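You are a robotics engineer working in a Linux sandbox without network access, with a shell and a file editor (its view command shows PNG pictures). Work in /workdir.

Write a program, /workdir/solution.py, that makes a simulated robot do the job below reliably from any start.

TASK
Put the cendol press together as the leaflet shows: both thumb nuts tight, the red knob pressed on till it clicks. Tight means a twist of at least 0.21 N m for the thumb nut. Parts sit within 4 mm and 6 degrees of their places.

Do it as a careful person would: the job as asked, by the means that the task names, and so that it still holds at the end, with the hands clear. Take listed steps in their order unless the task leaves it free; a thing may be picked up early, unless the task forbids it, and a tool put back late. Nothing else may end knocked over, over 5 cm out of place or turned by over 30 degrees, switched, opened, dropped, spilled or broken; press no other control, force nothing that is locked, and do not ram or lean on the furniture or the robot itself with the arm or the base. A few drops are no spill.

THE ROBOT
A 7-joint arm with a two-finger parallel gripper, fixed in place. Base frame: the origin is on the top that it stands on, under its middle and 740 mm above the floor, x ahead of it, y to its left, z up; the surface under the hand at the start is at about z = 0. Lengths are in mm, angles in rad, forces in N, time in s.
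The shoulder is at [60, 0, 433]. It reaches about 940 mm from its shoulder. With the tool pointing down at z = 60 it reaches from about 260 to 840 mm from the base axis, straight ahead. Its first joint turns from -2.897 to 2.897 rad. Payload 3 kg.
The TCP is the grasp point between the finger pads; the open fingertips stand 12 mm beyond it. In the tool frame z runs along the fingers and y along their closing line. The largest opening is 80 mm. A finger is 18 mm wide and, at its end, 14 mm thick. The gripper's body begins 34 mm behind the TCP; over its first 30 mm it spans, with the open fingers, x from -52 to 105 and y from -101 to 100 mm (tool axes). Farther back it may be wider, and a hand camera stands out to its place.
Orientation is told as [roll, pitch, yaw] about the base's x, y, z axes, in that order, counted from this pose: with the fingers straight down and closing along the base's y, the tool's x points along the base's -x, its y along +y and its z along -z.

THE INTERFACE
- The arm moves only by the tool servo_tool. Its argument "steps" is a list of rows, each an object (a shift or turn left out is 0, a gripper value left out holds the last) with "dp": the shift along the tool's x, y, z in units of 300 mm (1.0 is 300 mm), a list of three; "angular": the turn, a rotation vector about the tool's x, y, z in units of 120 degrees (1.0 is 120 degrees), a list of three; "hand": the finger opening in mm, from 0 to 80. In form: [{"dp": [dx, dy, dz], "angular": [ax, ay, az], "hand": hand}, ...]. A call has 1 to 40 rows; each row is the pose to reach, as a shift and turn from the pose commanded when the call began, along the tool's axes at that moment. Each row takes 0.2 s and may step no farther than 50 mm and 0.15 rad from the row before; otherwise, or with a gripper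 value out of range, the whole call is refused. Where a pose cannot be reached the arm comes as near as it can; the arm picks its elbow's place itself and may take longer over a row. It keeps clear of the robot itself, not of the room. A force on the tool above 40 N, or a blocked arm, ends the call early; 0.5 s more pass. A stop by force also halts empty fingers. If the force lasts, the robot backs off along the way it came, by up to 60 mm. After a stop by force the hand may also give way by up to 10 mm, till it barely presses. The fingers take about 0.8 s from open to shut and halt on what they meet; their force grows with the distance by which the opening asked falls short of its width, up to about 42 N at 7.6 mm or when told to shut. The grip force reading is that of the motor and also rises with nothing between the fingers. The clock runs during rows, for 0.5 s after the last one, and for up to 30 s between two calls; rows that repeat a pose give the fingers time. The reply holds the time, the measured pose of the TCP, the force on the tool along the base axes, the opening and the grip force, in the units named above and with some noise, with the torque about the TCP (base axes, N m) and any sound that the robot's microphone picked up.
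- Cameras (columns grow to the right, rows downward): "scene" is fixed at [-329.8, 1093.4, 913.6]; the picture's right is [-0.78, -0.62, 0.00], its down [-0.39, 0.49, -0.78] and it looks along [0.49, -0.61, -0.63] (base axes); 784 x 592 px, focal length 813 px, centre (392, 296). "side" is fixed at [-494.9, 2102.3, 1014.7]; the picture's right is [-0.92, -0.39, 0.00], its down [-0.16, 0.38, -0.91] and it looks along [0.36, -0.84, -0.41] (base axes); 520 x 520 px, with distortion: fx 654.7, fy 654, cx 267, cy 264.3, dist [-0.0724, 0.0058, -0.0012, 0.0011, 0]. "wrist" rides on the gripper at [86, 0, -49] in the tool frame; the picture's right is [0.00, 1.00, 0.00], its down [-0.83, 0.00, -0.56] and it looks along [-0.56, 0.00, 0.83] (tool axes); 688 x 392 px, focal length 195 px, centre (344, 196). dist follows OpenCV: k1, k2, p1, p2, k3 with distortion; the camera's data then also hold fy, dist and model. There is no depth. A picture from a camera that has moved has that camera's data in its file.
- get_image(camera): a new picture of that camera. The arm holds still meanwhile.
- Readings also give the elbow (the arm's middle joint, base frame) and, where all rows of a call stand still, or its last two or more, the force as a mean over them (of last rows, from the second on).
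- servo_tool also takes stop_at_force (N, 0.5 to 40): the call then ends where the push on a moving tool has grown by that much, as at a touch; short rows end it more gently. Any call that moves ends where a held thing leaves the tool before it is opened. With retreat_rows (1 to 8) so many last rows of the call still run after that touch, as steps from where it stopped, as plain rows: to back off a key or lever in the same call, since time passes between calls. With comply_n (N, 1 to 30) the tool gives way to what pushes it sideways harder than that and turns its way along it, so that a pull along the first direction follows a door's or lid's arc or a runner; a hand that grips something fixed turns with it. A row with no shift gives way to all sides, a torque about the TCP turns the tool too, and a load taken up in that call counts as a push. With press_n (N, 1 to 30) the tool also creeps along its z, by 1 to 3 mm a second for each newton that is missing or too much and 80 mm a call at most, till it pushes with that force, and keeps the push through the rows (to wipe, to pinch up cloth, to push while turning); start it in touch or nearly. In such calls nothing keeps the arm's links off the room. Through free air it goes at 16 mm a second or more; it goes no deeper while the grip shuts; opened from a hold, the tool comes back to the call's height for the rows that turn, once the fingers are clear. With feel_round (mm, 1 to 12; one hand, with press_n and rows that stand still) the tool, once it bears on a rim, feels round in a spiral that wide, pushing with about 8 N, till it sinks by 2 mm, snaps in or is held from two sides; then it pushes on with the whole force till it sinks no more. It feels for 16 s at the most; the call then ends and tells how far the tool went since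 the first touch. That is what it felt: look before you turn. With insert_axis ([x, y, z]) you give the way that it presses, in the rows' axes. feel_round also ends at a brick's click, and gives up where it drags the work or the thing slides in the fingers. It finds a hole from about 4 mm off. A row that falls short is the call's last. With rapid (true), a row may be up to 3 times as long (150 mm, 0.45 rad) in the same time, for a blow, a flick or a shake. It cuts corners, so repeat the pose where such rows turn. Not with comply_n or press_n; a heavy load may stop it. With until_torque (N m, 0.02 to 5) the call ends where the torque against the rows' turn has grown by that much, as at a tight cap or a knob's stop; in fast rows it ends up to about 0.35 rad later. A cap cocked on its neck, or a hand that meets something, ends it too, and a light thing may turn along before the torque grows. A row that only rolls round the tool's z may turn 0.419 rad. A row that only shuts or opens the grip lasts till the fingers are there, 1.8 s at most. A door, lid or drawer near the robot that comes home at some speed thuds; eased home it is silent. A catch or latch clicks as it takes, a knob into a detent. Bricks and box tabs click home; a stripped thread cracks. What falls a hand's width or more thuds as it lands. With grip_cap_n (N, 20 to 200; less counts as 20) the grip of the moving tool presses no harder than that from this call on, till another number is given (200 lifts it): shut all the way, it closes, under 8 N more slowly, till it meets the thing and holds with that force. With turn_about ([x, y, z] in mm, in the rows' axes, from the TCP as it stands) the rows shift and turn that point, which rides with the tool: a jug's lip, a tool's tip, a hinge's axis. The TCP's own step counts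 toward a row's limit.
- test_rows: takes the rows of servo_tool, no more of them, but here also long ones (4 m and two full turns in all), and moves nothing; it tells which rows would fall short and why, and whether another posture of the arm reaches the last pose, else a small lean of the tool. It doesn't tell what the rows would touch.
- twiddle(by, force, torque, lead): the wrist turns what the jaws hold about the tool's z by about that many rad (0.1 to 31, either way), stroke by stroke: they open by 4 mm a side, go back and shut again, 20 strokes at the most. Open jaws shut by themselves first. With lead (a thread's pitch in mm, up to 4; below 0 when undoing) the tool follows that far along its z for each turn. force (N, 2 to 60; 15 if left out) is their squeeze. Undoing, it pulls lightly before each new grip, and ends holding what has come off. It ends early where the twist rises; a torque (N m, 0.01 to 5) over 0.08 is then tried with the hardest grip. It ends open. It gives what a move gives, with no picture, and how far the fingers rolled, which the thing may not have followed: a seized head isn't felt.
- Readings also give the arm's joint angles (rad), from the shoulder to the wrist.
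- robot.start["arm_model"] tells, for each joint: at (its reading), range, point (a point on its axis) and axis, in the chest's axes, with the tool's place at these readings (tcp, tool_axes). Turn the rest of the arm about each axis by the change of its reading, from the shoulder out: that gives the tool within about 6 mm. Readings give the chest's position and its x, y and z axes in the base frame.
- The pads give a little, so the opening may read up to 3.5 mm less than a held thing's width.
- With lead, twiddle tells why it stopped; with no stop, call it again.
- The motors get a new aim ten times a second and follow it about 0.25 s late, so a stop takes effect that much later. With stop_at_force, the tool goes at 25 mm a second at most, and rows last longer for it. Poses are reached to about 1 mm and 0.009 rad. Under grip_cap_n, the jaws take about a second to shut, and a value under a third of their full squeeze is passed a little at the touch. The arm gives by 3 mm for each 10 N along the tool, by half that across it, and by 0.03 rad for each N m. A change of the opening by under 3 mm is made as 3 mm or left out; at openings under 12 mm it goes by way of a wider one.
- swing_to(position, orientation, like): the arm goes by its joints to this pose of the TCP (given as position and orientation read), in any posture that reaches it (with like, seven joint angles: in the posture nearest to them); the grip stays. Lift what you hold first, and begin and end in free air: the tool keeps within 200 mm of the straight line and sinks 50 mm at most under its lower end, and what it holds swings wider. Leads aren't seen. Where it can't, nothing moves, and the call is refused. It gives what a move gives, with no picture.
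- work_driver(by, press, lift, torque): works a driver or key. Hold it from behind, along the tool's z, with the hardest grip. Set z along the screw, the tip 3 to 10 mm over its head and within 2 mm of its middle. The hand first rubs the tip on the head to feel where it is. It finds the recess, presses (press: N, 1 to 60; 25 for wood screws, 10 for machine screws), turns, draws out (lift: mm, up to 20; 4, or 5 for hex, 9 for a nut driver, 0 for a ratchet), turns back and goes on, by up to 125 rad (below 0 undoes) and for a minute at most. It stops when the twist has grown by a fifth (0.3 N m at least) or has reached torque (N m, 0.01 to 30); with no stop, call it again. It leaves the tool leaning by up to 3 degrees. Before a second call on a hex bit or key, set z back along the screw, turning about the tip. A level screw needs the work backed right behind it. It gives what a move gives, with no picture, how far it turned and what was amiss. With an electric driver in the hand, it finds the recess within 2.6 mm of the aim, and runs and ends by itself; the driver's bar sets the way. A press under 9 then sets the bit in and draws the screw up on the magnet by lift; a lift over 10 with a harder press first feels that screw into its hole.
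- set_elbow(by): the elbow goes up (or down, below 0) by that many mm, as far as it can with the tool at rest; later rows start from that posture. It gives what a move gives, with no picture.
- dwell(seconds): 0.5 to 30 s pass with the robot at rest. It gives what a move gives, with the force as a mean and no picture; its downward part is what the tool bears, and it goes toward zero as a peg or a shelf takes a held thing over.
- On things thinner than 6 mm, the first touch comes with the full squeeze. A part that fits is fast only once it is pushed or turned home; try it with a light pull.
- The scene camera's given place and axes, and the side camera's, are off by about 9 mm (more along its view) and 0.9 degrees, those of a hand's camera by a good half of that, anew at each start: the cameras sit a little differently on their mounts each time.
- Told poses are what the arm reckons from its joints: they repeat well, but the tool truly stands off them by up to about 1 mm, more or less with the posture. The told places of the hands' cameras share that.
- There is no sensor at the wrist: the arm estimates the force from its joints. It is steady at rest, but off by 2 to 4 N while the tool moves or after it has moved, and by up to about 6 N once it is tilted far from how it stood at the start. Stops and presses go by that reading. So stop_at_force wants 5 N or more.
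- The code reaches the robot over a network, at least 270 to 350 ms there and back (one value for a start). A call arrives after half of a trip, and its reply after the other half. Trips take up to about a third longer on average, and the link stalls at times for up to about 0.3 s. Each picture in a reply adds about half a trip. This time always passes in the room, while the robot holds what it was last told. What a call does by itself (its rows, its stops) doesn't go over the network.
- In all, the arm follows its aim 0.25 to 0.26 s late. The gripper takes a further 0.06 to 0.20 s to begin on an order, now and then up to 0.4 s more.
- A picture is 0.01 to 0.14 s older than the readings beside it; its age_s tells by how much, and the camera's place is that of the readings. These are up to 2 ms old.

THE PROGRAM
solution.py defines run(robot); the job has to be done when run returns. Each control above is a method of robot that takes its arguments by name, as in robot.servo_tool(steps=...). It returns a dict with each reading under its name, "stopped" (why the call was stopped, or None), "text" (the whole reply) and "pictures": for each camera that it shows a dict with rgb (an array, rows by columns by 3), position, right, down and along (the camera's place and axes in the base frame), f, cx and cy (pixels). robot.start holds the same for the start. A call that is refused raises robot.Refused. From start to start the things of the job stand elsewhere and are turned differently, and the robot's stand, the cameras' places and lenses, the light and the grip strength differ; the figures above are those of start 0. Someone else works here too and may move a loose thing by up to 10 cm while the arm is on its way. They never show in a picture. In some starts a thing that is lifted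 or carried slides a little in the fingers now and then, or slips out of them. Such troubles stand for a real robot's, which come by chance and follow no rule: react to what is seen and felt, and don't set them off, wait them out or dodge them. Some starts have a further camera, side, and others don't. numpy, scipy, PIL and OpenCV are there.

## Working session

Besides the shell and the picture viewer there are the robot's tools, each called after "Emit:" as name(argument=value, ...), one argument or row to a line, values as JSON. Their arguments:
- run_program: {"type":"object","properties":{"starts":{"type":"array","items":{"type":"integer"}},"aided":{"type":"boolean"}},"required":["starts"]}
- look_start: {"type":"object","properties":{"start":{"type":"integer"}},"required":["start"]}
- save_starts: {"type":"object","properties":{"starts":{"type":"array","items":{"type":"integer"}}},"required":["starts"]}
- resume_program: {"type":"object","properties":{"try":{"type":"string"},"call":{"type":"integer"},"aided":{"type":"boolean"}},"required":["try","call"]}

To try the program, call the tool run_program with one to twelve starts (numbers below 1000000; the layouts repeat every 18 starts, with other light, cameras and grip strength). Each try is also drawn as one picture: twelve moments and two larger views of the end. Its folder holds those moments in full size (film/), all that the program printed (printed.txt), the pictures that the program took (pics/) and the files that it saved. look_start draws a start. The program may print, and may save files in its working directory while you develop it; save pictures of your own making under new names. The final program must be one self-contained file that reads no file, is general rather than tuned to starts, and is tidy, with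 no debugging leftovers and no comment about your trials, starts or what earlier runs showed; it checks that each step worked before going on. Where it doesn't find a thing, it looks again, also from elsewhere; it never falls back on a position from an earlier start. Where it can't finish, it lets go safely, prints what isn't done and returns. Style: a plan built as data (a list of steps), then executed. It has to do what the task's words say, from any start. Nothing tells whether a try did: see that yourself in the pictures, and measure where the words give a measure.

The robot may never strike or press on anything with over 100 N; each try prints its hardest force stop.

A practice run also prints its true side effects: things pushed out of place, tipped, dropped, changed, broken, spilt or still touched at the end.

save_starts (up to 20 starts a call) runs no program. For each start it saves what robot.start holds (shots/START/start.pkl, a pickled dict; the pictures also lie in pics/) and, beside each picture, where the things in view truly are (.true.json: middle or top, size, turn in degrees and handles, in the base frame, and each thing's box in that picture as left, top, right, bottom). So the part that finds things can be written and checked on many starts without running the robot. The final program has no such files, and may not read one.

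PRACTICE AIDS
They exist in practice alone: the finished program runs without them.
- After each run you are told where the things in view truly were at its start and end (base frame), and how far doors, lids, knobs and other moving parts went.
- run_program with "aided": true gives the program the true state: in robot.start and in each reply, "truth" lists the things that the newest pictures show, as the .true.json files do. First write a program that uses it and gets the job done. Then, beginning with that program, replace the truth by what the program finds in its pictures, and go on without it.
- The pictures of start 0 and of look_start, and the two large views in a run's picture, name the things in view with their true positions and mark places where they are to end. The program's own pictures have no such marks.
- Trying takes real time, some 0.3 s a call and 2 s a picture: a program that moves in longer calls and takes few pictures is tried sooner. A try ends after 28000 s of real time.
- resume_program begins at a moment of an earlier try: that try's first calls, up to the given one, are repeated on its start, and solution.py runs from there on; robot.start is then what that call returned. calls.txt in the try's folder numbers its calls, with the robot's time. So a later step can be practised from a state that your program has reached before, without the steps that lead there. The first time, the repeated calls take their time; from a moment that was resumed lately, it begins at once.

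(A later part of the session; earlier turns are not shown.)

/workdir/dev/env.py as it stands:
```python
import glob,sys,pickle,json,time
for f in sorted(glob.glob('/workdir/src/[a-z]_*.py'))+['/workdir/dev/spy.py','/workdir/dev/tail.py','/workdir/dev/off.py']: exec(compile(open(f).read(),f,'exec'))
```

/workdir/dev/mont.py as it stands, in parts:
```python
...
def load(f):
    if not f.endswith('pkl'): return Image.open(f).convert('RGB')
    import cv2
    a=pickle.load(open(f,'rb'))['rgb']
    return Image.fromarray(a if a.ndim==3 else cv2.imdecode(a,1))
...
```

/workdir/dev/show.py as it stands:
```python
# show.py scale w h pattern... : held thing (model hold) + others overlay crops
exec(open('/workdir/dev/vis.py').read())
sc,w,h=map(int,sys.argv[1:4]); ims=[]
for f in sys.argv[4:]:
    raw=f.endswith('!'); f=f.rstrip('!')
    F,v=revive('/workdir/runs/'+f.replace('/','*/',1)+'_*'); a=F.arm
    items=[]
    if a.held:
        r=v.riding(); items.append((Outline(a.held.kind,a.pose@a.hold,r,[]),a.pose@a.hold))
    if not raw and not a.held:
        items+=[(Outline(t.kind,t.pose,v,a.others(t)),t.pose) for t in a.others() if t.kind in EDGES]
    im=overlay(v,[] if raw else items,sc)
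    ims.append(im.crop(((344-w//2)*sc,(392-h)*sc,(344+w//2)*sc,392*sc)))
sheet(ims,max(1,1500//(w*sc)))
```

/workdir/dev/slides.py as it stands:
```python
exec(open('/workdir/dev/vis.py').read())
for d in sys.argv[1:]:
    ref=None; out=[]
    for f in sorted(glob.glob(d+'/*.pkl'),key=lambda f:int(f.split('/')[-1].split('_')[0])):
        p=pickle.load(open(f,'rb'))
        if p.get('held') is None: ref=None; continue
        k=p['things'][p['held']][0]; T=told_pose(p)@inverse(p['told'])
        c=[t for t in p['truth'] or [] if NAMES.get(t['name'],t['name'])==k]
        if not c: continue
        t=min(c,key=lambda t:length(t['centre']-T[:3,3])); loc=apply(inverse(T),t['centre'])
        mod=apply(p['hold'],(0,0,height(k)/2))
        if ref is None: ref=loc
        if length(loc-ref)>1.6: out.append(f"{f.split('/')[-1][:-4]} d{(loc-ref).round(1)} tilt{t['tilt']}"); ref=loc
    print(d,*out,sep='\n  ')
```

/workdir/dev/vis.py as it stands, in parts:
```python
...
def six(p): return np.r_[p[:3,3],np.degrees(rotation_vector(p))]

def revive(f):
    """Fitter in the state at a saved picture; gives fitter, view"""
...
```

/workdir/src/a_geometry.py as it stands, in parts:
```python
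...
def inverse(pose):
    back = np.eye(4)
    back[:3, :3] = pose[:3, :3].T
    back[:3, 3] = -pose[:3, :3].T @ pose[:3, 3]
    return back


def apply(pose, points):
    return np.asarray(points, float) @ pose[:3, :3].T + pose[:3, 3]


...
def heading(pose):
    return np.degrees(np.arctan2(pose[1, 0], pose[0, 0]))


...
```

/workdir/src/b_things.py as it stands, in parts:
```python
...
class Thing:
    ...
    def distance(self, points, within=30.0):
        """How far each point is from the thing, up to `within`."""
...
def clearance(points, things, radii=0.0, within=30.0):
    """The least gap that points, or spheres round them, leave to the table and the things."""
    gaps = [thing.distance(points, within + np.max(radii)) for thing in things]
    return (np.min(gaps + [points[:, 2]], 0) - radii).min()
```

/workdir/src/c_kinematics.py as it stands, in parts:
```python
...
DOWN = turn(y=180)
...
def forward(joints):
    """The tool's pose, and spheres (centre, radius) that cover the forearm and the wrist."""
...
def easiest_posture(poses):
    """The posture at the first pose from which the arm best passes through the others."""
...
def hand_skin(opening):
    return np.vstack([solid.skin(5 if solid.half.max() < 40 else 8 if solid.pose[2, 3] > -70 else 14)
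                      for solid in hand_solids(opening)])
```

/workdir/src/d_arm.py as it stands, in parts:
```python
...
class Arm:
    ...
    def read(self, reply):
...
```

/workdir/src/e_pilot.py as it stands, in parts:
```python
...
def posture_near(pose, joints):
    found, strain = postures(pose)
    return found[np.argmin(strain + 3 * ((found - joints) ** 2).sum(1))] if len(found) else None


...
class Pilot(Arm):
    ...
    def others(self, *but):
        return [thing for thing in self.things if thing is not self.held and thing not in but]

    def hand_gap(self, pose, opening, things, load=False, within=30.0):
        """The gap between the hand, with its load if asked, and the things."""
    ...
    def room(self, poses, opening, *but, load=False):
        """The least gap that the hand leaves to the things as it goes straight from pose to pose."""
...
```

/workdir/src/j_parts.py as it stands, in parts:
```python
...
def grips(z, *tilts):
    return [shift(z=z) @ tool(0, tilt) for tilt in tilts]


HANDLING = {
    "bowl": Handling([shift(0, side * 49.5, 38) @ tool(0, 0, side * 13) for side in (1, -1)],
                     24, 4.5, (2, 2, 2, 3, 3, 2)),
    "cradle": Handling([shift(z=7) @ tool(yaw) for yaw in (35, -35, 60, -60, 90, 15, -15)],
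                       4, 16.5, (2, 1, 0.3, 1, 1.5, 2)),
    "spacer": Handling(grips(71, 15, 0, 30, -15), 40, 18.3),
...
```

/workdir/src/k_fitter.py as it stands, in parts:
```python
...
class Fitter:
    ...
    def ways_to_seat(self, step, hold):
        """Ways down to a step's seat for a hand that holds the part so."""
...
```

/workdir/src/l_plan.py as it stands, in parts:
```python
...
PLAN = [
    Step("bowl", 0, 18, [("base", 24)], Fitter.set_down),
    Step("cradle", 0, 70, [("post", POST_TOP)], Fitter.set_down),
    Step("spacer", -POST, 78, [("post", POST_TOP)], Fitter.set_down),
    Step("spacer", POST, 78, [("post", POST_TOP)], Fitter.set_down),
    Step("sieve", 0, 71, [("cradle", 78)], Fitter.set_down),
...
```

```bash
cd /workdir; cat > dev/tr.sh <<'E'
#!/bin/bash
# tr.sh rundir before [max]: the lines before each trouble
grep -vE ' picture|## track' runs/$1*/log.txt | grep -m${3:-9} -B${2:-4} -E '^>> (Trying|Stopping)' | sed 's/ M\[[^]]*\]//; s/{.stop_at_force.: \([0-9]*\)}/s\1/; s/force was asked.*//; s/{.mean force.:[^]]*\]//; s/{.grip_cap_n.: 200}//; s/  */ /g; s/\[ /[/g; s/ \]/]/g; s/\b0\././g; s/^## //' | cut -c1-${W:-200}
E
chmod +x dev/tr.sh; for s in 0 4 2 6; do echo == $s; dev/tr.sh 037_start$s 4; done
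```

```text
== 0
75 t132.6 swing p[262.3,10.7,189.9] o[-.004,.002,2.622] F[-.5,1.4,-1.1] w16.1/.1 q[1.33,.24,-1.54,2.89,-2.34,-.34,-.46] 
76 t134.0 servo1 p[262.3,10.6,189.8] o[.004,.0,2.616] F[-.3,.7,-2.1] w4.0/.1 q[1.33,.25,-1.53,2.89,-2.34,-.35,-.45] }
77 t135.0 servo1 p[262.3,10.6,189.8] o[.004,.0,2.616] F[-.2,.6,-2.0] w4.0/.0 q[1.33,.25,-1.53,2.89,-2.34,-.35,-.45] }
79 t137.5 swing p[276.1,1.7,181.5] o[.028,.072,2.545] F[1.2,.6,.7] w4.0/.0 q[1.3,.26,-1.5,2.89,-2.27,-.28,-.44] the arm was blocked (arm near the robot's body); the command 
>> Trying again: the arm was stopped on its way.
80 t138.6 servo1 p[275.9,1.8,181.6] o[.028,.07,2.547] F[1.4,.5,.7] w4.0/.1 q[1.3,.26,-1.5,2.89,-2.27,-.28,-.44] }
81 t139.9 swing p[278.1,.1,180.7] o[.029,.077,2.518] F[.2,.3,-.1] w4.0/.0 q[1.29,.27,-1.49,2.88,-2.25,-.28,-.43] the arm was blocked (arm near the robot's body); the command 
>> Stopping: the arm was stopped on its way. Not fitted: cradle, spacer, spacer, sieve, barrel, plunger, lid, yoke, nut, nut, knob.
== 4
375 t614.8 servo1 p[202.1,31.2,189.8] o[-.002,1.047,-.049] F[1.0,-1.1,.6] w59.8/.1 q[.49,.16,-.38,2.81,.18,1.23,-.03] }
377 t617.3 servo6 p[202.3,31.4,103.6] o[.0,1.049,-.047] F[1.1,.4,1.1] w59.8/.1 q[.44,.52,-.26,2.7,.34,1.02,-.17] 
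pinpoint yoke 209 .73 [. .71 .56 . -. .01] err [.6 . .6 .3]
379 t621.2 servo13 s10 p[168.1,25.3,59.1] o[-.001,1.047,-.049] F[2.0,.2,.5] w59.8/.0 q[.4,.69,-.18,2.71,.43,.86,-.24] {'out of reach,approached as far as the arm can': "row 13 (row 13: the arm would m
>> Trying again: the arm was stopped on its way.
--
390 t637.5 servo1 p[202.9,31.0,190.1] o[.0,1.047,-.051] F[2.7,-.3,.3] w59.8/.0 q[.45,.16,-.35,2.81,.18,1.23,-.03] }
392 t640.0 servo6 p[203.0,31.1,103.8] o[.0,1.049,-.051] F[2.4,-.5,-1.2] w59.8/.1 q[.41,.52,-.24,2.7,.32,1.02,-.16] 
pinpoint yoke 209 .76 [. .34 .35 . . .09] err [.5 -. .3 .3]
394 t644.0 servo13 s10 p[167.5,25.6,59.4] o[.0,1.047,-.051] F[2.2,-.1,-.8] w59.8/.1 q[.37,.68,-.17,2.72,.41,.85,-.22] {'out of reach,approached as far as the arm can': "row 13 (row 13: the arm would m
>> Trying again: the arm was stopped on its way.
--
405 t659.9 servo1 p[202.7,31.3,190.4] o[.004,1.049,-.049] F[2.3,.0,-.9] w59.8/.1 q[.46,.16,-.35,2.81,.18,1.24,-.03] }
407 t662.5 servo6 p[203.0,31.5,102.9] o[.004,1.05,-.047] F[.2,.2,1.4] w59.8/.1 q[.42,.52,-.25,2.7,.33,1.02,-.16] 
pinpoint yoke 212 .74 [.04 .46 .52 . -. .05] err [.5 . .5 .3]
409 t666.4 servo13 s10 p[167.7,25.4,58.7] o[.004,1.049,-.047] F[1.5,-1.8,-.5] w59.8/.1 q[.38,.68,-.17,2.71,.41,.85,-.23] {'out of reach,approached as far as the arm can': "row 13 (row 13: the arm woul
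>> Stopping: the arm was stopped on its way. Not fitted: yoke, nut, nut, knob.
== 2
320 t567.9 servo6 s9 p[465.2,159.9,30.6] o[-.002,.733,.0] F[1.3,.5,.8] w70.0/.0 q[.45,.87,-.14,1.93,.35,1.1,.03] 
MOVED lid [463. 160. 12.] [494. 101. 12.] tilt 0
pinpoint lid 231 .52 [.02 -.03 .46 . -. -.] err [-30.5 58.4 .5]
322 t570.3 servo1 p[465.2,159.9,30.7] o[-.002,.733,.0] F[1.4,.6,.8] w0.0/22.4 q[.45,.87,-.14,1.93,.35,1.1,.03] }
>> Trying again: the fingers do not hold the lid.
== 6
gate spacer post (0, 0, 0) -5.9 [-.7 -1.1 .8]
210 t369.4 servo40 s13 p[261.0,-87.7,219.3] o[.005,.276,-3.082] F[.2,-1.4,-.6] w18.0/31.0 q[.4,-.32,-.69,2.97,2.5,-.19,.27] {'out of reach,approached as far as the arm can': "row 14 (row 14: the arm w
211 t372.8 servo40 s13 p[262.3,-88.3,213.9] o[.006,.27,-3.084] F[-3.3,.9,.9] w18.0/30.9 q[.43,-.28,-.71,2.97,2.5,-.16,.28] {'out of reach,approached as far as the arm can': "row 12 (row 12: the arm wo
down spacer 64.8 [-3.3 .9 .9]
>> Trying again: the spacer sticks above its seat.
--
gate spacer post (0, 0, 0) -5.3 [-2.1 -2.2 .2]
223 t391.4 servo40 s13 p[261.5,-88.5,222.0] o[-.004,.299,-3.086] F[.0,-1.8,-1.0] w18.0/30.7 q[.31,-.3,-.76,2.93,2.82,-.18,-.21] {'out of reach,approached as far as the arm can': "row 13 (row 13: the a
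224 t392.9 servo40 s13 p[261.5,-88.5,222.1] o[-.004,.298,-3.084] F[.2,-1.8,-.9] w18.0/31.2 q[.3,-.3,-.76,2.93,2.82,-.18,-.21] {'out of reach,approached as far as the arm can': "row 3 (row 3: the arm w
down spacer 72.8 [.2 -1.8 -.9]
>> Trying again: the spacer sticks above its seat.
```

```bash
cd /workdir && grep -ho "out of reach.*" runs/037*/log.txt | sed 's/row [0-9]*/row/g' | cut -c1-260 | sort | uniq -c; W=170 dev/tr.sh 037_start1 60 | grep -E "gate|gauge|pinpoint|>>" | tail -14; grep -c REFUSED runs/037*/log.txt; grep -h "MOVED" runs/037*/log.txt | grep -vE "nut.*180|yoke" | cut -c1-90; python3 dev/slides.py runs/037*
```

```text
      2 out of reach,approached as far as the arm can': "row (row: the arm would meet the robot's body; short by 3.0 mm and 0.0 rad)"}
      2 out of reach,approached as far as the arm can': "row (row: the arm would meet the robot's body; short by 4.0 mm and 0.0 rad)"}
      3 out of reach,approached as far as the arm can': "row (row: the arm would meet the robot's body; short by 7.0 mm and 0.0 rad)"}
pinpoint post 13 .44 [-.4 -.21 -.06 . . .] err [-.5 -2.5 -.1]
gauge yoke 70 .69 3.5 [.4 -.01 -.21 .04 -3.47 .02] err [.1 -.3 6.9 .3]
gate yoke post [-.87 -.5 .] .3 [-.5 -.1 6.5]
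gauge yoke 71 .69 .1 [.06 . -.01 . -.09 .] err [-.3 .6 6.6 .3]
pinpoint post 21 .54 [.92 .1 -.11 . . -.] err [.4 -.2 -.1]
pinpoint post 13 .44 [-.4 -.21 -.06 . . .] err [-.5 -2.5 -.1]
gauge yoke 66 .71 3.0 [.28 .04 -.27 .09 -3.72 .01] err [-.2 -.2 7. .3]
gate yoke post [-. -1. .] .6 [-1. -.3 7.7]
gauge yoke 64 .73 .2 [.1 -.04 .01 .06 -.15 .06] err [-.5 -.4 6.4 .3]
pinpoint post 21 .54 [.92 .1 -.11 . . -.] err [.4 -.2 -.1]
pinpoint post 13 .44 [-.4 -.21 -.06 . . .] err [-.5 -2.5 -.1]
gauge yoke 64 .74 .4 [.17 .09 -.02 -.02 -.38 -.08] err [-.8 -.6 .8 .3]
gate yoke post [.87 -.5 .] .2 [-1.1 -.2 2.3]
>> Trying again: the yoke does not pass the post.
runs/037_start0/log.txt:0
runs/037_start1/log.txt:0
runs/037_start2/log.txt:0
runs/037_start4/log.txt:1
runs/037_start5/log.txt:1
runs/037_start6/log.txt:5
## MOVED cradle [320. 336. 176.] [320. 336.  74.] tilt 0
## MOVED spacer [245. 320. 209.] [245. 320. 115.] tilt 0
## MOVED spacer [393. 353. 210.] [393. 352. 115.] tilt 0
## MOVED barrel [320. 337. 118.] [320. 336. 112.] tilt 0
## MOVED plunger [320. 336. 211.] [319. 336. 156.] tilt 0
## MOVED nut [393. 352. 181.] [393. 352. 172.] tilt 0
## MOVED cradle [ 329. -114.  176.] [ 329. -114.   74.] tilt 0
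## MOVED spacer [ 348. -189.  210.] [ 347. -188.  115.] tilt 0
## MOVED spacer [310. -41. 209.] [310. -41. 115.] tilt 0
## MOVED barrel [ 330. -115.  116.] [ 330. -114.  112.] tilt 0
## MOVED plunger [ 331. -115.  211.] [ 331. -114.  156.] tilt 1
## MOVED lid [463. 160.  12.] [494. 101.  12.] tilt 0
## MOVED cradle [262. 276. 175.] [263. 277.  74.] tilt 0
## MOVED spacer [255. 201. 210.] [255. 201. 115.] tilt 0
## MOVED spacer [270. 352. 210.] [270. 353. 115.] tilt 0
## MOVED barrel [261. 277. 117.] [261. 277. 112.] tilt 0
## MOVED plunger [262. 278. 211.] [262. 278. 157.] tilt 1
## MOVED cradle [260. 257. 176.] [260. 257.  74.] tilt 0
## MOVED spacer [264. 180. 210.] [264. 180. 115.] tilt 0
## MOVED spacer [255. 331. 210.] [255. 332. 115.] tilt 0
## MOVED barrel [261. 257. 117.] [261. 257. 112.] tilt 0
## MOVED plunger [261. 257. 211.] [261. 257. 156.] tilt 0
## MOVED cradle [337. -97. 176.] [337. -97.  74.] tilt 0
## MOVED spacer [ 412. -107.  211.] [ 412. -106.  115.] tilt 0
## MOVED spacer [261. -88. 210.] [261. -88. 115.] tilt 0
## MOVED barrel [338. -96. 116.] [339. -96. 112.] tilt 0
## MOVED plunger [339. -96. 211.] [339. -96. 156.] tilt 0
## MOVED lid [338. -96. 147.] [339. -96. 144.] tilt 0
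## MOVED nut [ 412. -107.  181.] [ 412. -106.  172.] tilt 0
## MOVED nut [261. -89. 181.] [261. -88. 172.] tilt 0
runs/037_start0
runs/037_start1
  452_yoke_thread d[-0.3  0.3  2.3] tilt4
  465_yoke_thread d[ 0.  -0.2  1.7] tilt3
  486_yoke_thread d[-0.3 -0.1  3.7] tilt6
  494_yoke_thread d[-0.6  0.7  1.3] tilt4
  505_yoke_thread d[-1.1 -0.2  2.2] tilt4
runs/037_start2
  289_plunger_side_views d[0.8 1.8 0.1] tilt0
runs/037_start4
  068_bowl_thread d[-1.7  0.   0.2] tilt1
runs/037_start5
runs/037_start6
  234_spacer_side_views d[-1.5 -0.6 -0.5] tilt1
  430_yoke_take d[-0.9  0.1  8.1] tilt12
```

```bash
cd /workdir && cat > /tmp/g.py <<'E'
exec(open('/workdir/dev/vis.py').read())
st=Thing('stand',np.eye(4))
for q,w in (([1.3,.26,-1.5,2.89,-2.27,-.28,-.44],4),([1.33,.24,-1.54,2.89,-2.34,-.34,-.46],4),([.4,.69,-.18,2.71,.43,.86,-.24],60),([.4,-.32,-.69,2.97,2.5,-.19,.27],18),([.43,-.28,-.71,2.97,2.5,-.16,.28],18),([.31,-.3,-.76,2.93,2.82,-.18,-.21],18),([1.95,0.26,-1.72,2.72,-2.59,-0.53,-1.44],28),([1.49,0.37,-1.32,2.8,-2.16,-.35,-1],28)):
    p,sp=forward(np.array(q)); P=apply(p,hand_skin(w)); d=st.distance(P,200); i=d.argmin()
    print(p[:3,3],'hand',d[i].round(),hand_skin(w)[i],P[i],'spheres',(st.distance(sp[:,:3],300)-sp[:,3]).round(),sp[0,:3].round())
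E
python3 /tmp/g.py; ls runs/037_start0/film | head -20; grep REFUSED runs/037*/log.txt | cut -c1-170
```

```text
[273.67   3.74 181.72] hand 21.0 [ -48.   98. -150.] [173.05 -42.09 330.67] spheres [ 99.  58.  42.  43.  82. 157. 162.  54.  52.  51.] [310. -61. 394.]
[261.93  11.24 189.71] hand 22.0 [ -48.   98. -150.] [171.09 -50.12 339.34] spheres [100.  62.  47.  47.  83. 154. 159.  48.  48.  47.] [310. -62. 397.]
[167.01  27.26  58.49] hand 8.0 [101.51 -13.   -48.95] [158.81  14.57 170.92] spheres [ 99. 132. 163. 165. 151.  89. 104. 105. 140. 174.] [305.  42. 235.]
[262.54 -89.33 220.6 ] hand 10.0 [ -48.  -98. -150.] [169.69   4.52 350.9 ] spheres [ 76. 124. 119. 104. 100.  49.  26.  27.  18.   9.] [285. -63. 443.]
[261.43 -87.4  212.74] hand 10.0 [ -48.  -98. -150.] [169.64   5.92 344.17] spheres [ 76. 124. 120. 104.  98.  49.  27.  27.  18.  10.] [286. -61. 435.]
[261.24 -87.24 221.89] hand 5.0 [ -48.  -98. -150.] [165.08   4.36 351.39] spheres [ 89. 121. 113.  99. 101.  81.  62.  24.  14.   5.] [ 284. -105.  445.]
[280.29  98.19 238.04] hand 44.0 [ -48.  -98. -150.] [171.98  89.97 388.41] spheres [157. 133. 107. 101. 120. 199. 189.  87.  87.  87.] [366.  73. 444.]
[291.13  85.06 176.69] hand 91.0 [ -48.   42. -150.] [246.62  41.41 327.29] spheres [128.  81.  63.  62.  95. 188. 193.  87.  86.  85.] [344.  37. 390.]
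00_0s.png
01_13s.png
02_24s.png
03_36s.png
04_49s.png
05_62s.png
06_68s.png
07_81s.png
08_97s.png
09_110s.png
10_127s.png
11_140s.png
runs/037_start4/log.txt:REFUSED swing_to it found no way there; nothing moved [ 1.84  0.31 -1.62  2.84 -1.36  0.09 -0.4 ] [409.  75. 203.]
runs/037_start5/log.txt:REFUSED swing_to it found no way there; nothing moved [ 1.1  -0.26 -0.88  2.82  2.73 -0.52 -2.02] [262.  10. 250.]
runs/037_start6/log.txt:REFUSED swing_to it found no way there; nothing moved [ 0.28 -0.57 -0.58  2.9   2.67 -0.51  0.06] [261. -88. 293.]
runs/037_start6/log.txt:REFUSED swing_to it found no way there; nothing moved [-0.22 -0.73 -0.17  2.87  1.44  0.5  -0.07] [ 446. -123.  462.]
runs/037_start6/log.txt:REFUSED swing_to it found no way there; nothing moved [-0.68 -0.89  0.24  2.84  0.16  1.48 -0.13] [262. -89. 400.]
runs/037_start6/log.txt:REFUSED swing_to it found no way there; nothing moved [-0.14  0.07 -0.56  2.79  1.51 -0.3  -1.49] [ 230. -343.  244.]
runs/037_start6/log.txt:REFUSED swing_to it found no way there; nothing moved [ 0.99 -0.3  -1.2   2.8   2.54 -0.52 -2.69] [262. -89. 239.]
```

View /workdir/runs/037_start0/film/11_140s.png

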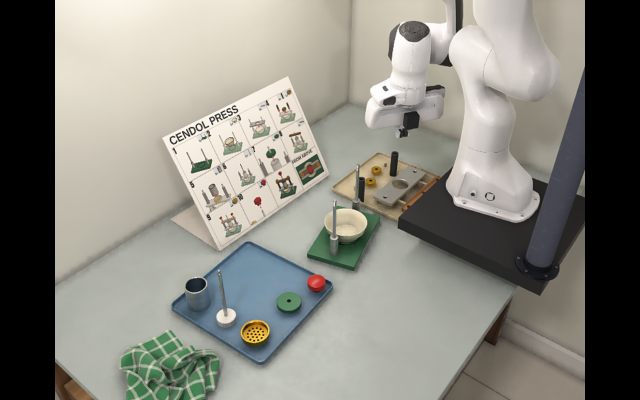

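```bash
cd /workdir && sed -n '/^71 /,/^79 /p' runs/037_start0/log.txt | cut -c1-220
```

```text
71 t124.2 servo6  p[283.3,243.9,241.4] o[-0.216,-0.002,-0.778] F[-0.4,1.8,0.6] M[0.11,-0.17,0.24] w16.1/0.0 q[0.67,-0.16,0.17,2.8,0.05,0.73,1.57]  
72 picture bowl_side_views
## pinpoint base 443 0.88 [ 0.07 -0.16 -0.37  0.01 -0.01  0.04] err [-0.2  0.8 -0.4 -0.2]
## inspect bowl 186 0.98 [ 0.5   0.82 -1.27] 0.3 err [-0.1  1.1 -1.3]
>> The bowl is in place.
## STEP cradle 0 cpu 14
73 t127.0 swing  p[317.0,279.9,330.2] o[-0.218,-0.003,-0.778] F[-1.2,1.1,-2.0] M[0.03,-0.07,0.16] w16.1/0.1 q[0.65,-0.24,0.17,2.58,0.05,1.02,1.57]  
74 t129.7 swing  p[442.8,137.3,226.2] o[-0.407,-0.068,0.85] F[0.6,-1.1,1.0] M[0.29,-0.02,0.18] w16.1/0.0 q[0.86,0.0,-0.55,2.73,-1.17,0.34,0.58]  
75 t132.6 swing  p[262.3,10.7,189.9] o[-0.004,0.002,2.622] F[-0.5,1.4,-1.1] M[0.04,-0.03,0.15] w16.1/0.1 q[1.33,0.24,-1.54,2.89,-2.34,-0.34,-0.46]  
76 t134.0 servo1 {'grip_cap_n': 200} p[262.3,10.6,189.8] o[0.004,0.0,2.616] F[-0.3,0.7,-2.1] M[0.13,-0.06,0.16] w4.0/0.1 q[1.33,0.25,-1.53,2.89,-2.34,-0.35,-0.45]  {'mean force': [-0.2,0.75,-2.02]}
77 t135.0 servo1  p[262.3,10.6,189.8] o[0.004,0.0,2.616] F[-0.2,0.6,-2.0] M[0.12,-0.04,0.16] w4.0/0.0 q[1.33,0.25,-1.53,2.89,-2.34,-0.35,-0.45]  {'mean force': [-0.19,0.76,-2.05]}
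78 picture cradle_approach
## track ribbed tray 74 0.68 [-1.57  0.72 -1.7   0.   -0.01 -0.07]
## track yoke 166 0.84 [ 0.29 -0.17  0.44 -0.    0.    0.04]
## track cradle 162 0.8 [ 0.38 -0.06  0.5  -0.    0.    0.02]
## track spacer 31 0.57 [-0.04 -0.68  0.11 -0.    0.    0.  ]
## track spacer 63 0.64 [-0.16  0.1  -0.1  -0.    0.   -0.  ]
## track nut 53 0.22 [-0.06 -0.55 -0.17  0.   -0.    0.  ]
## track nut 62 0.64 [-0.09 -0.46 -0.16 -0.   -0.   -0.  ]
79 t137.5 swing  p[276.1,1.7,181.5] o[0.028,0.072,2.545] F[1.2,0.6,0.7] M[0.11,0.1,-0.07] w4.0/0.0 q[1.3,0.26,-1.5,2.89,-2.27,-0.28,-0.44] the arm was blocked (arm near the robot's body); the command 
```

```bash
cd /workdir && grep -E "STEP|pinpoint base" runs/037_start1/log.txt | sed 's/  */ /g; s/\b0\././g; s/## //; s/pinpoint//' | cut -c1-100 | head -34; sed -n '/^44[0-9] pic.*side_v/,/^452 /p' runs/037_start1/log.txt | grep -E "##" | head -22 | sed 's/  */ /g; s/\b0\././g; s/## //'; cat > /tmp/g.py <<'E'
exec(open('/workdir/dev/vis.py').read())
F,v=revive('/workdir/runs/037_start5/3*lid_take*'); a=F.arm; st=PLAN[7]
print(six(a.hold@HANDLING['lid'].grips[0]),six(inverse(a.hold)))
for h in (a.hold,*[inverse(g) for g in HANDLING['lid'].grips]):
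    print(np.array([a.room(w.poses,w.opening) for w in F.ways_to_seat(st,h)]).round(1)[::2])
E
python3 /tmp/g.py
```

```text
STEP bowl 0 cpu 11
 base 600 .81 [-. .35 -.76 -. . .01] err [.6 .5 .1 .4]
 base 600 .81 [-. -.04 -.05 . . -.01] err [ .6 .5 -.1 .4]
 base 720 .76 [-.08 .05 .13 . .01 .06] err [.5 .5 .1 .4]
 base 460 .76 [-.28 .01 -.14 .01 . -.01] err [ .3 .4 -.1 .4]
STEP cradle 0 cpu 14
 base 306 .83 [ .02 -.47 -.07 -. -. .1 ] err [ .5 -. -.1 .5]
 base 224 .86 [ .09 -.05 -.03 . . -. ] err [ .6 -. -. .5]
STEP spacer -76.0 cpu 15
 base 252 .86 [-.01 .05 .1 -.01 . -. ] err [.6 .2 .1 .5]
 base 232 .86 [-.03 -.12 .17 -. . .01] err [.6 . .2 .5]
STEP spacer 76.0 cpu 19
 base 283 .88 [ .14 -.1 -.3 -. -.01 -.03] err [ .8 -. -.3 .5]
 base 219 .93 [ .12 .05 -.11 . -.01 -.06] err [ .9 . -.1 .4]
STEP sieve 0 cpu 21
 base 84 .92 [ .47 -.08 -.22 -. -. .09] err [ 1.3 .1 -.2 .5]
 base 85 .93 [-.4 .07 -.34 . -. .03] err [ .9 .1 -.3 .5]
STEP barrel 0 cpu 24
 base 166 .92 [-.22 -.02 -.17 -. -.01 -.06] err [ .7 -. -.2 .5]
 base 163 .91 [ .15 -.03 -.21 -. -. .05] err [ .9 -. -.2 .5]
STEP plunger 0 cpu 26
 base 186 .89 [ .44 -.24 .3 . -. .05] err [ 1.4 -.1 .3 .6]
 base 204 .9 [ .18 .2 .19 -. -. -.13] err [1.5 .1 .2 .4]
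STEP lid 0 cpu 29
 base 131 .94 [-.66 .2 -.18 -. -. -.14] err [ .8 .1 -.2 .3]
 base 192 .94 [-.05 .04 -.09 -. -. .12] err [ .7 .2 -.1 .4]
STEP yoke 0 cpu 31
 base 52 .39 [-1.26 -1. .04 . -. -.95] err [-.3 -1.4 . -.6]
 base 69 .72 [ 1.44 1.27 .08 -. . 1.09] err [.9 .2 .1 .4]
 base 117 .92 [-.18 .16 -.19 -. -. .03] err [ .7 .3 -.2 .5]
STEP nut -76.0 cpu 38
 base 74 .95 [ .38 -.38 -. -. -. .02] err [ 1.1 . -. .5]
 base 117 .96 [-.84 -.71 -.14 . -. -.21] err [ .5 .1 -.1 .3]
STEP nut 76.0 cpu 40
[ -7.12  -1.12   7.41 -20.38  -0.14  22.3 ] [   1.16    0.85   27.77   36.06 -133.89   14.14]
[ 4.7  4.7  1.9 -0.   4.7  4.7  4.7  4.7  4.1 -0.9  2.   4.7  4.7  3.5 -3.3 -2.9 -3.8  4.4  4.7  4.7  1.9 -0.   4.7  4.7  4.7  4.7  4.1 -0.9  2.   4.7  4.7  3.5 -3.3 -2.9 -3.8  4.4]
[-4.  -4.  -1.9  3.4 -2.3 -0.  -0.1 -2.8  5.1  5.1  5.1 -2.8 -0.1 -0.  -2.3  3.4 -1.9 -4.  -4.  -4.  -1.9  3.4 -2.3 -0.  -0.1 -2.8  5.1  5.1  5.1 -2.8 -0.1 -0.  -2.3  3.4 -1.9 -4. ]
[-3.  -3.7  4.   4.6  4.2  1.  -0.4  3.4  4.6  4.6  4.6  3.4 -0.4  1.   4.2  4.6  4.  -3.7 -3.  -3.7  4.   4.6  4.2  1.  -0.4  3.4  4.6  4.6  4.6  3.4 -0.4  1.   4.2  4.6  4.  -3.7]
[-4. -4. -4. -4. -4. -4. -4. -4. -4. -4. -4. -4. -4. -4. -4. -4. -4. -4. -4. -4. -4. -4. -4. -4. -4. -4. -4. -4. -4. -4. -4. -4. -4. -4. -4. -4.]
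```

```bash
cd /workdir && cat > /tmp/g.py <<'E'
exec(open('/workdir/dev/vis.py').read())
F,v=revive('/workdir/runs/037_start5/3*lid_take*'); a=F.arm; st=PLAN[7]
for h in (a.hold,inverse(HANDLING['lid'].grips[1])):
  for w in list(F.ways_to_seat(st,h)):
    j,e=easiest_posture(w.poses); r=a.room(w.poses,w.opening)
    if j is None: continue
    sp=forward(posture_near(w.poses[-1],j))[1]; c=min((clearance(sp[:,:3],[t],sp[:,3]),t.kind) for t in a.others())
    who=min((a.hand_gap(w.poses[-1],w.opening,[t]),t.kind) for t in a.others())
    print(round(heading(w.poses[-1]@DOWN)),round(r,1),who[1],round(e,1),round(c[0]),c[1],end=' | ')
  print()
E
python3 /tmp/g.py | cut -c1-1500
```

```text
123 4.7 plunger 0.6 30 barrel | 123 4.7 plunger 0.6 30 barrel | 133 4.7 plunger 0.8 30 barrel | 133 4.7 plunger 0.8 30 barrel | 143 1.9 base 0.9 30 barrel | 143 1.9 base 0.9 30 barrel | 153 -0.0 base 1.2 30 barrel | 153 -0.0 base 1.2 30 barrel | 163 4.7 plunger 1.7 30 barrel | 163 4.7 plunger 1.7 30 barrel | 173 4.7 plunger 2.1 30 barrel | 173 4.7 plunger 2.1 30 barrel | -177 4.7 plunger 50.6 30 barrel | -177 4.7 plunger 50.6 30 barrel | -167 4.7 plunger 5.3 30 barrel | -167 4.7 plunger 5.3 30 barrel | -157 4.1 base 2.5 30 barrel | -157 4.1 base 2.5 30 barrel | -147 -0.9 base 3.5 22 stand | -147 -0.9 base 3.5 22 stand | -137 2.0 base 8.1 9 stand | -137 2.0 base 8.1 9 stand | -117 4.7 plunger 5.4 12 stand | -117 4.7 plunger 5.4 12 stand | -107 3.5 base 2.9 28 stand | -107 3.5 base 2.9 28 stand | -97 -3.3 base 3.1 30 barrel | -97 -3.3 base 3.1 30 barrel | -87 -2.9 base 48.7 30 barrel | -87 -2.9 base 48.7 30 barrel | -77 -3.8 base 3.2 30 barrel | -77 -3.8 base 3.2 30 barrel | -67 4.4 base 1.7 30 barrel | -67 4.4 base 1.7 30 barrel | -57 4.7 plunger 1.3 30 barrel | -57 4.7 plunger 1.3 30 barrel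 | -47 4.7 plunger 1.1 30 barrel | -47 4.7 plunger 1.1 30 barrel | -37 1.9 base 0.9 30 barrel | -37 1.9 base 0.9 30 barrel | -27 -0.0 base 0.7 30 barrel | -27 -0.0 base 0.7 30 barrel | -17 4.7 plunger 0.6 30 barrel | -17 4.7 plunger 0.6 30 barrel | -7 4.7 plunger 0.5 30 barrel | -7 4.7 plunger 0.5 30 barrel | 3 4.7 plunger 0.5 30 barrel | 3 4.7 plunger 0.5 30 barrel | 13 4.7 plunger 0.3 30 
93 -3.0 base 0.5 30 barrel | 93 -3.0 base 0.5 30 barrel | 103 -3.7 base 0.5 30 barrel | 103 -3.7 base 0.5 30 barrel | 113 4.0 base 0.5 30 barrel | 113 4.0 base 0.5 30 barrel | 123 4.6 plunger 0.6 30 barrel | 123 4.6 plunger 0.6 30 barrel | 133 4.2 base 0.8 30 barrel | 133 4.2 base 0.8 30 barrel | 143 1.0 base 0.9 30 barrel | 143 1.0 base 0.9 30 barrel | 153 -0.4 base 1.2 30 barrel | 153 -0.4 base 1.2 30 barrel | 163 3.4 base 1.6 30 barrel | 163 3.4 base 1.6 30 barrel | 173 4.6 plunger 2.0 30 barrel | 173 4.6 plunger 2.0 30 barrel | -177 4.6 plunger 50.5 30 barrel | -177 4.6 plunger 50.5 30 barrel | -167 4.6 plunger 5.4 30 barrel | -167 4.6 plunger 5.4 30 barrel | -157 3.4 base 2.5 30 barrel | -157 3.4 base 2.5 30 barrel | -147 -0.4 base 3.4 23 stand | -147 -0.4 base 3.4 23 stand | -137 1.0 base 7.8 10 stand | -137 1.0 base 7.8 10 stand | -117 4.6 plunger 5.6 12 stand | -117 4.6 plunger 5.6 12 stand | -107 4.0 base 2.9 27 stand | -107 4.0 base 2.9 27 stand | -97 -3.7 base 2.9 30 barrel | -97 -3.7 base 2.9 30 barrel | -87 -3.0 base 48.9 30 barrel | -87 -3.0 base 48.9 30 barrel | -77 -3.7 base 3.3 30 barrel | -77 -3.7 base 3.3 30 barrel | -67 4.0 base 1.9 30 barrel | -67 4.0 base 1.9 30 barrel | -57 4.6 plunger 1.5 30 barrel | -57 4.6 plunger 1.5 30 barrel | -47 4.2 base 1.1 30 barrel | -47 4.2 base 1.1 30 barrel | -37 1.0 base 0.9 30 barrel | -37 1.0 base 0.9 30 barrel | -27 -0.4 base 0.7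 30 barrel | -27 -0.4 base 0.7 30 barrel | -17 3.4 base 0.6 30 barrel | -17 3.4 base 0.6 30
```

```bash
cd /workdir && tail -12 runs/037_start5/log.txt | cut -c1-200; python3 dev/show.py 3 165 200 037_start5/{351,354}
```

```text
348 picture lid_approach
## pinpoint lid 228 0.73 [ 0.21  0.03  0.35 -0.    0.    0.  ] err [-0.1 -0.   0.4]
349 t598.5 servo1 {'grip_cap_n': 200} p[225.6,526.1,30.6] o[0.0,0.733,0.527] F[-0.2,-1.2,1.1] M[0.17,0.07,0.1] w49.9/38.8 q[1.39,1.09,-0.3,1.49,0.69,1.34,0.2]  {'mean force': [-0.19,-1.24,1.02]}
350 picture lid_take
## gauge lid 62 0.65 1.3 [-0.84  0.49  1.29 -0.14 -0.2  -0.1 ] err [ 0.5  1.4 -1.2]
351 t600.4 servo2  p[225.7,525.8,44.8] o[0.002,0.733,0.527] F[-0.5,-0.5,1.3] M[0.15,-0.02,-0.06] w49.9/38.8 q[1.39,1.05,-0.3,1.52,0.68,1.35,0.21]  
352 t602.7 servo7  p[225.7,525.3,95.4] o[0.0,0.733,0.527] F[-0.9,-0.2,1.2] M[0.02,0.08,-0.11] w49.9/39.2 q[1.42,0.94,-0.34,1.59,0.67,1.39,0.22]  
353 picture lid_take
## gauge lid 66 0.73 1.2 [ 0.08  0.08 -1.38  0.03  5.63  0.11] err [-0.  -0.3 -0. ]
>> Trying again: the lid could not be brought over its place.
>> Trying again: the lid could not be brought over its place.
>> Stopping: the lid could not be brought over its place. Not fitted: lid, yoke, nut, nut, knob.Traceback (most recent call last):
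  File "/workdir/dev/show.py", line 6, in <module>
    F,v=revive('/workdir/runs/'+f.replace('/','*/',1)+'_*'); a=F.arm
        ~~~~~~^^^^^^^^^^^^^^^^^^^^^^^^^^^^^^^^^^^^^^^^^^^^^
  File "<string>", line 49, in revive
IndexError: list index out of range
```

```bash
cd /workdir && grep -h "gauge lid" runs/037*/log.txt | sed 's/  */ /g; s/\b0\././g; s/## //' | cut -c1-100; python3 -c "
import pickle,glob
p=pickle.load(open(glob.glob('/workdir/runs/037_start5/353*')[0],'rb')); print([t for t in p['truth'] if 'lid' in t['name']])"; python3 dev/show.py 4 130 150 037_start5/{350,353}
```

```text
gauge lid 65 .66 .8 [-.02 -.5 .55 .07 -.82 .04] err [-.4 -.3 -.1]
gauge lid 64 .81 .3 [-.2 -.02 .67 -.01 -1.31 -.02] err [-.4 .6 -.4]
gauge lid 128 .77 .4 [-.46 -.03 .55 . -.53 .02] err [-.1 -.1 -.6]
gauge lid 64 .68 .4 [-.27 -.1 .21 -.05 .42 -.21] err [.3 .5 .5]
gauge lid 64 .67 .5 [-.17 -.14 .47 -.06 -.32 -.24] err [ .2 .5 -.1]
gauge lid 64 .62 .3 [-.15 -.08 .17 . .26 . ] err [-.3 .2 -.3]
gauge lid 64 .64 .4 [-.2 -.05 .19 -.02 .36 -.09] err [-.2 .3 .3]
gauge lid 63 .59 1.6 [ 1.44 -.14 .66 -.02 -1.51 -.03] err [ 2.2 -. 1.1]
gauge lid 62 .82 2.5 [-.02 -.09 1.58 -.06 1.08 -.24] err [-.2 -.2 .6]
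gauge lid 122 .76 .1 [-.01 -.08 .3 -.07 -.76 -.3 ] err [ .2 -.6 -.5]
gauge lid 61 .82 .1 [-.08 .03 .14 -.02 -.27 -.07] err [ .7 -.3 -.5]
gauge lid 61 .78 .1 [-.11 -.04 -.04 -.04 .24 -.19] err [ .5 -.5 -.3]
gauge lid 61 .79 .1 [-.09 -.1 .12 -.08 -.17 -.33] err [ .6 -.3 -.1]
gauge lid 61 .75 .1 [-.09 -.06 .09 -.07 -.08 -.27] err [ .2 -.2 -.4]
gauge lid 63 .43 2.3 [ .83 -.01 1.11 .13 -.28 .12] err [-.9 .6 .4]
gauge lid 62 .76 1.9 [ .41 .36 .74 -.16 .5 -.45] err [-.5 .3 .6]
gauge lid 124 .71 .2 [ .2 -.22 .03 -.27 -.36 -1.07] err [-.3 .3 .8]
gauge lid 62 .67 .1 [ .09 -.04 -.2 -.1 .47 -.39] err [-.8 .6 .5]
gauge lid 62 .65 .1 [ .03 -.07 -.27 -.12 .73 -.47] err [-.7 .8 .8]
gauge lid 60 .64 1.4 [-.38 .04 2.01 .02 -2.61 .11] err [-.6 .7 1.6]
gauge lid 58 .61 .1 [ .06 .04 -.14 -. .45 .01] err [-.3 .7 .4]
gauge lid 62 .65 1.3 [-.84 .49 1.29 -.14 -.2 -.1 ] err [ .5 1.4 -1.2]
gauge lid 66 .73 1.2 [ .08 .08 -1.38 .03 5.63 .11] err [-. -.3 -. ]
gauge lid 63 .07 1.0 [ .79 -.32 .11 .08 .14 .06] err [ 4.4 -1.3 .7]
gauge lid 67 .38 7.7 [.26 .14 4.44 .02 4.69 .08] err [-.6 -.9 -2.6]
gauge lid 134 .57 .8 [ .86 .44 -.89 -.18 .49 -.37] err [-.1 .1 1. ]
gauge lid 65 .63 .3 [ .46 .2 -.31 .04 .46 .16] err [.8 .8 1.4]
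gauge lid 65 .55 .2 [ .39 .06 -.2 .05 .21 .13] err [.7 .5 2.2]
gauge lid 64 .47 1.0 [ .46 .05 1.15 .05 -1.92 .14] err [ .7 -.4 .7]
gauge lid 65 .56 .3 [ .43 .17 -.03 -. -.36 .04] err [.1 .1 . ]
[{'name': 'barrel lid', 'centre': [223.0, 524.0, 77.0], 'size': [54.0, 51.0, 16.0], 'yaw': 30.0, 'tilt': 0, 'foot_top_z': [69.0, 85.0]}]
```

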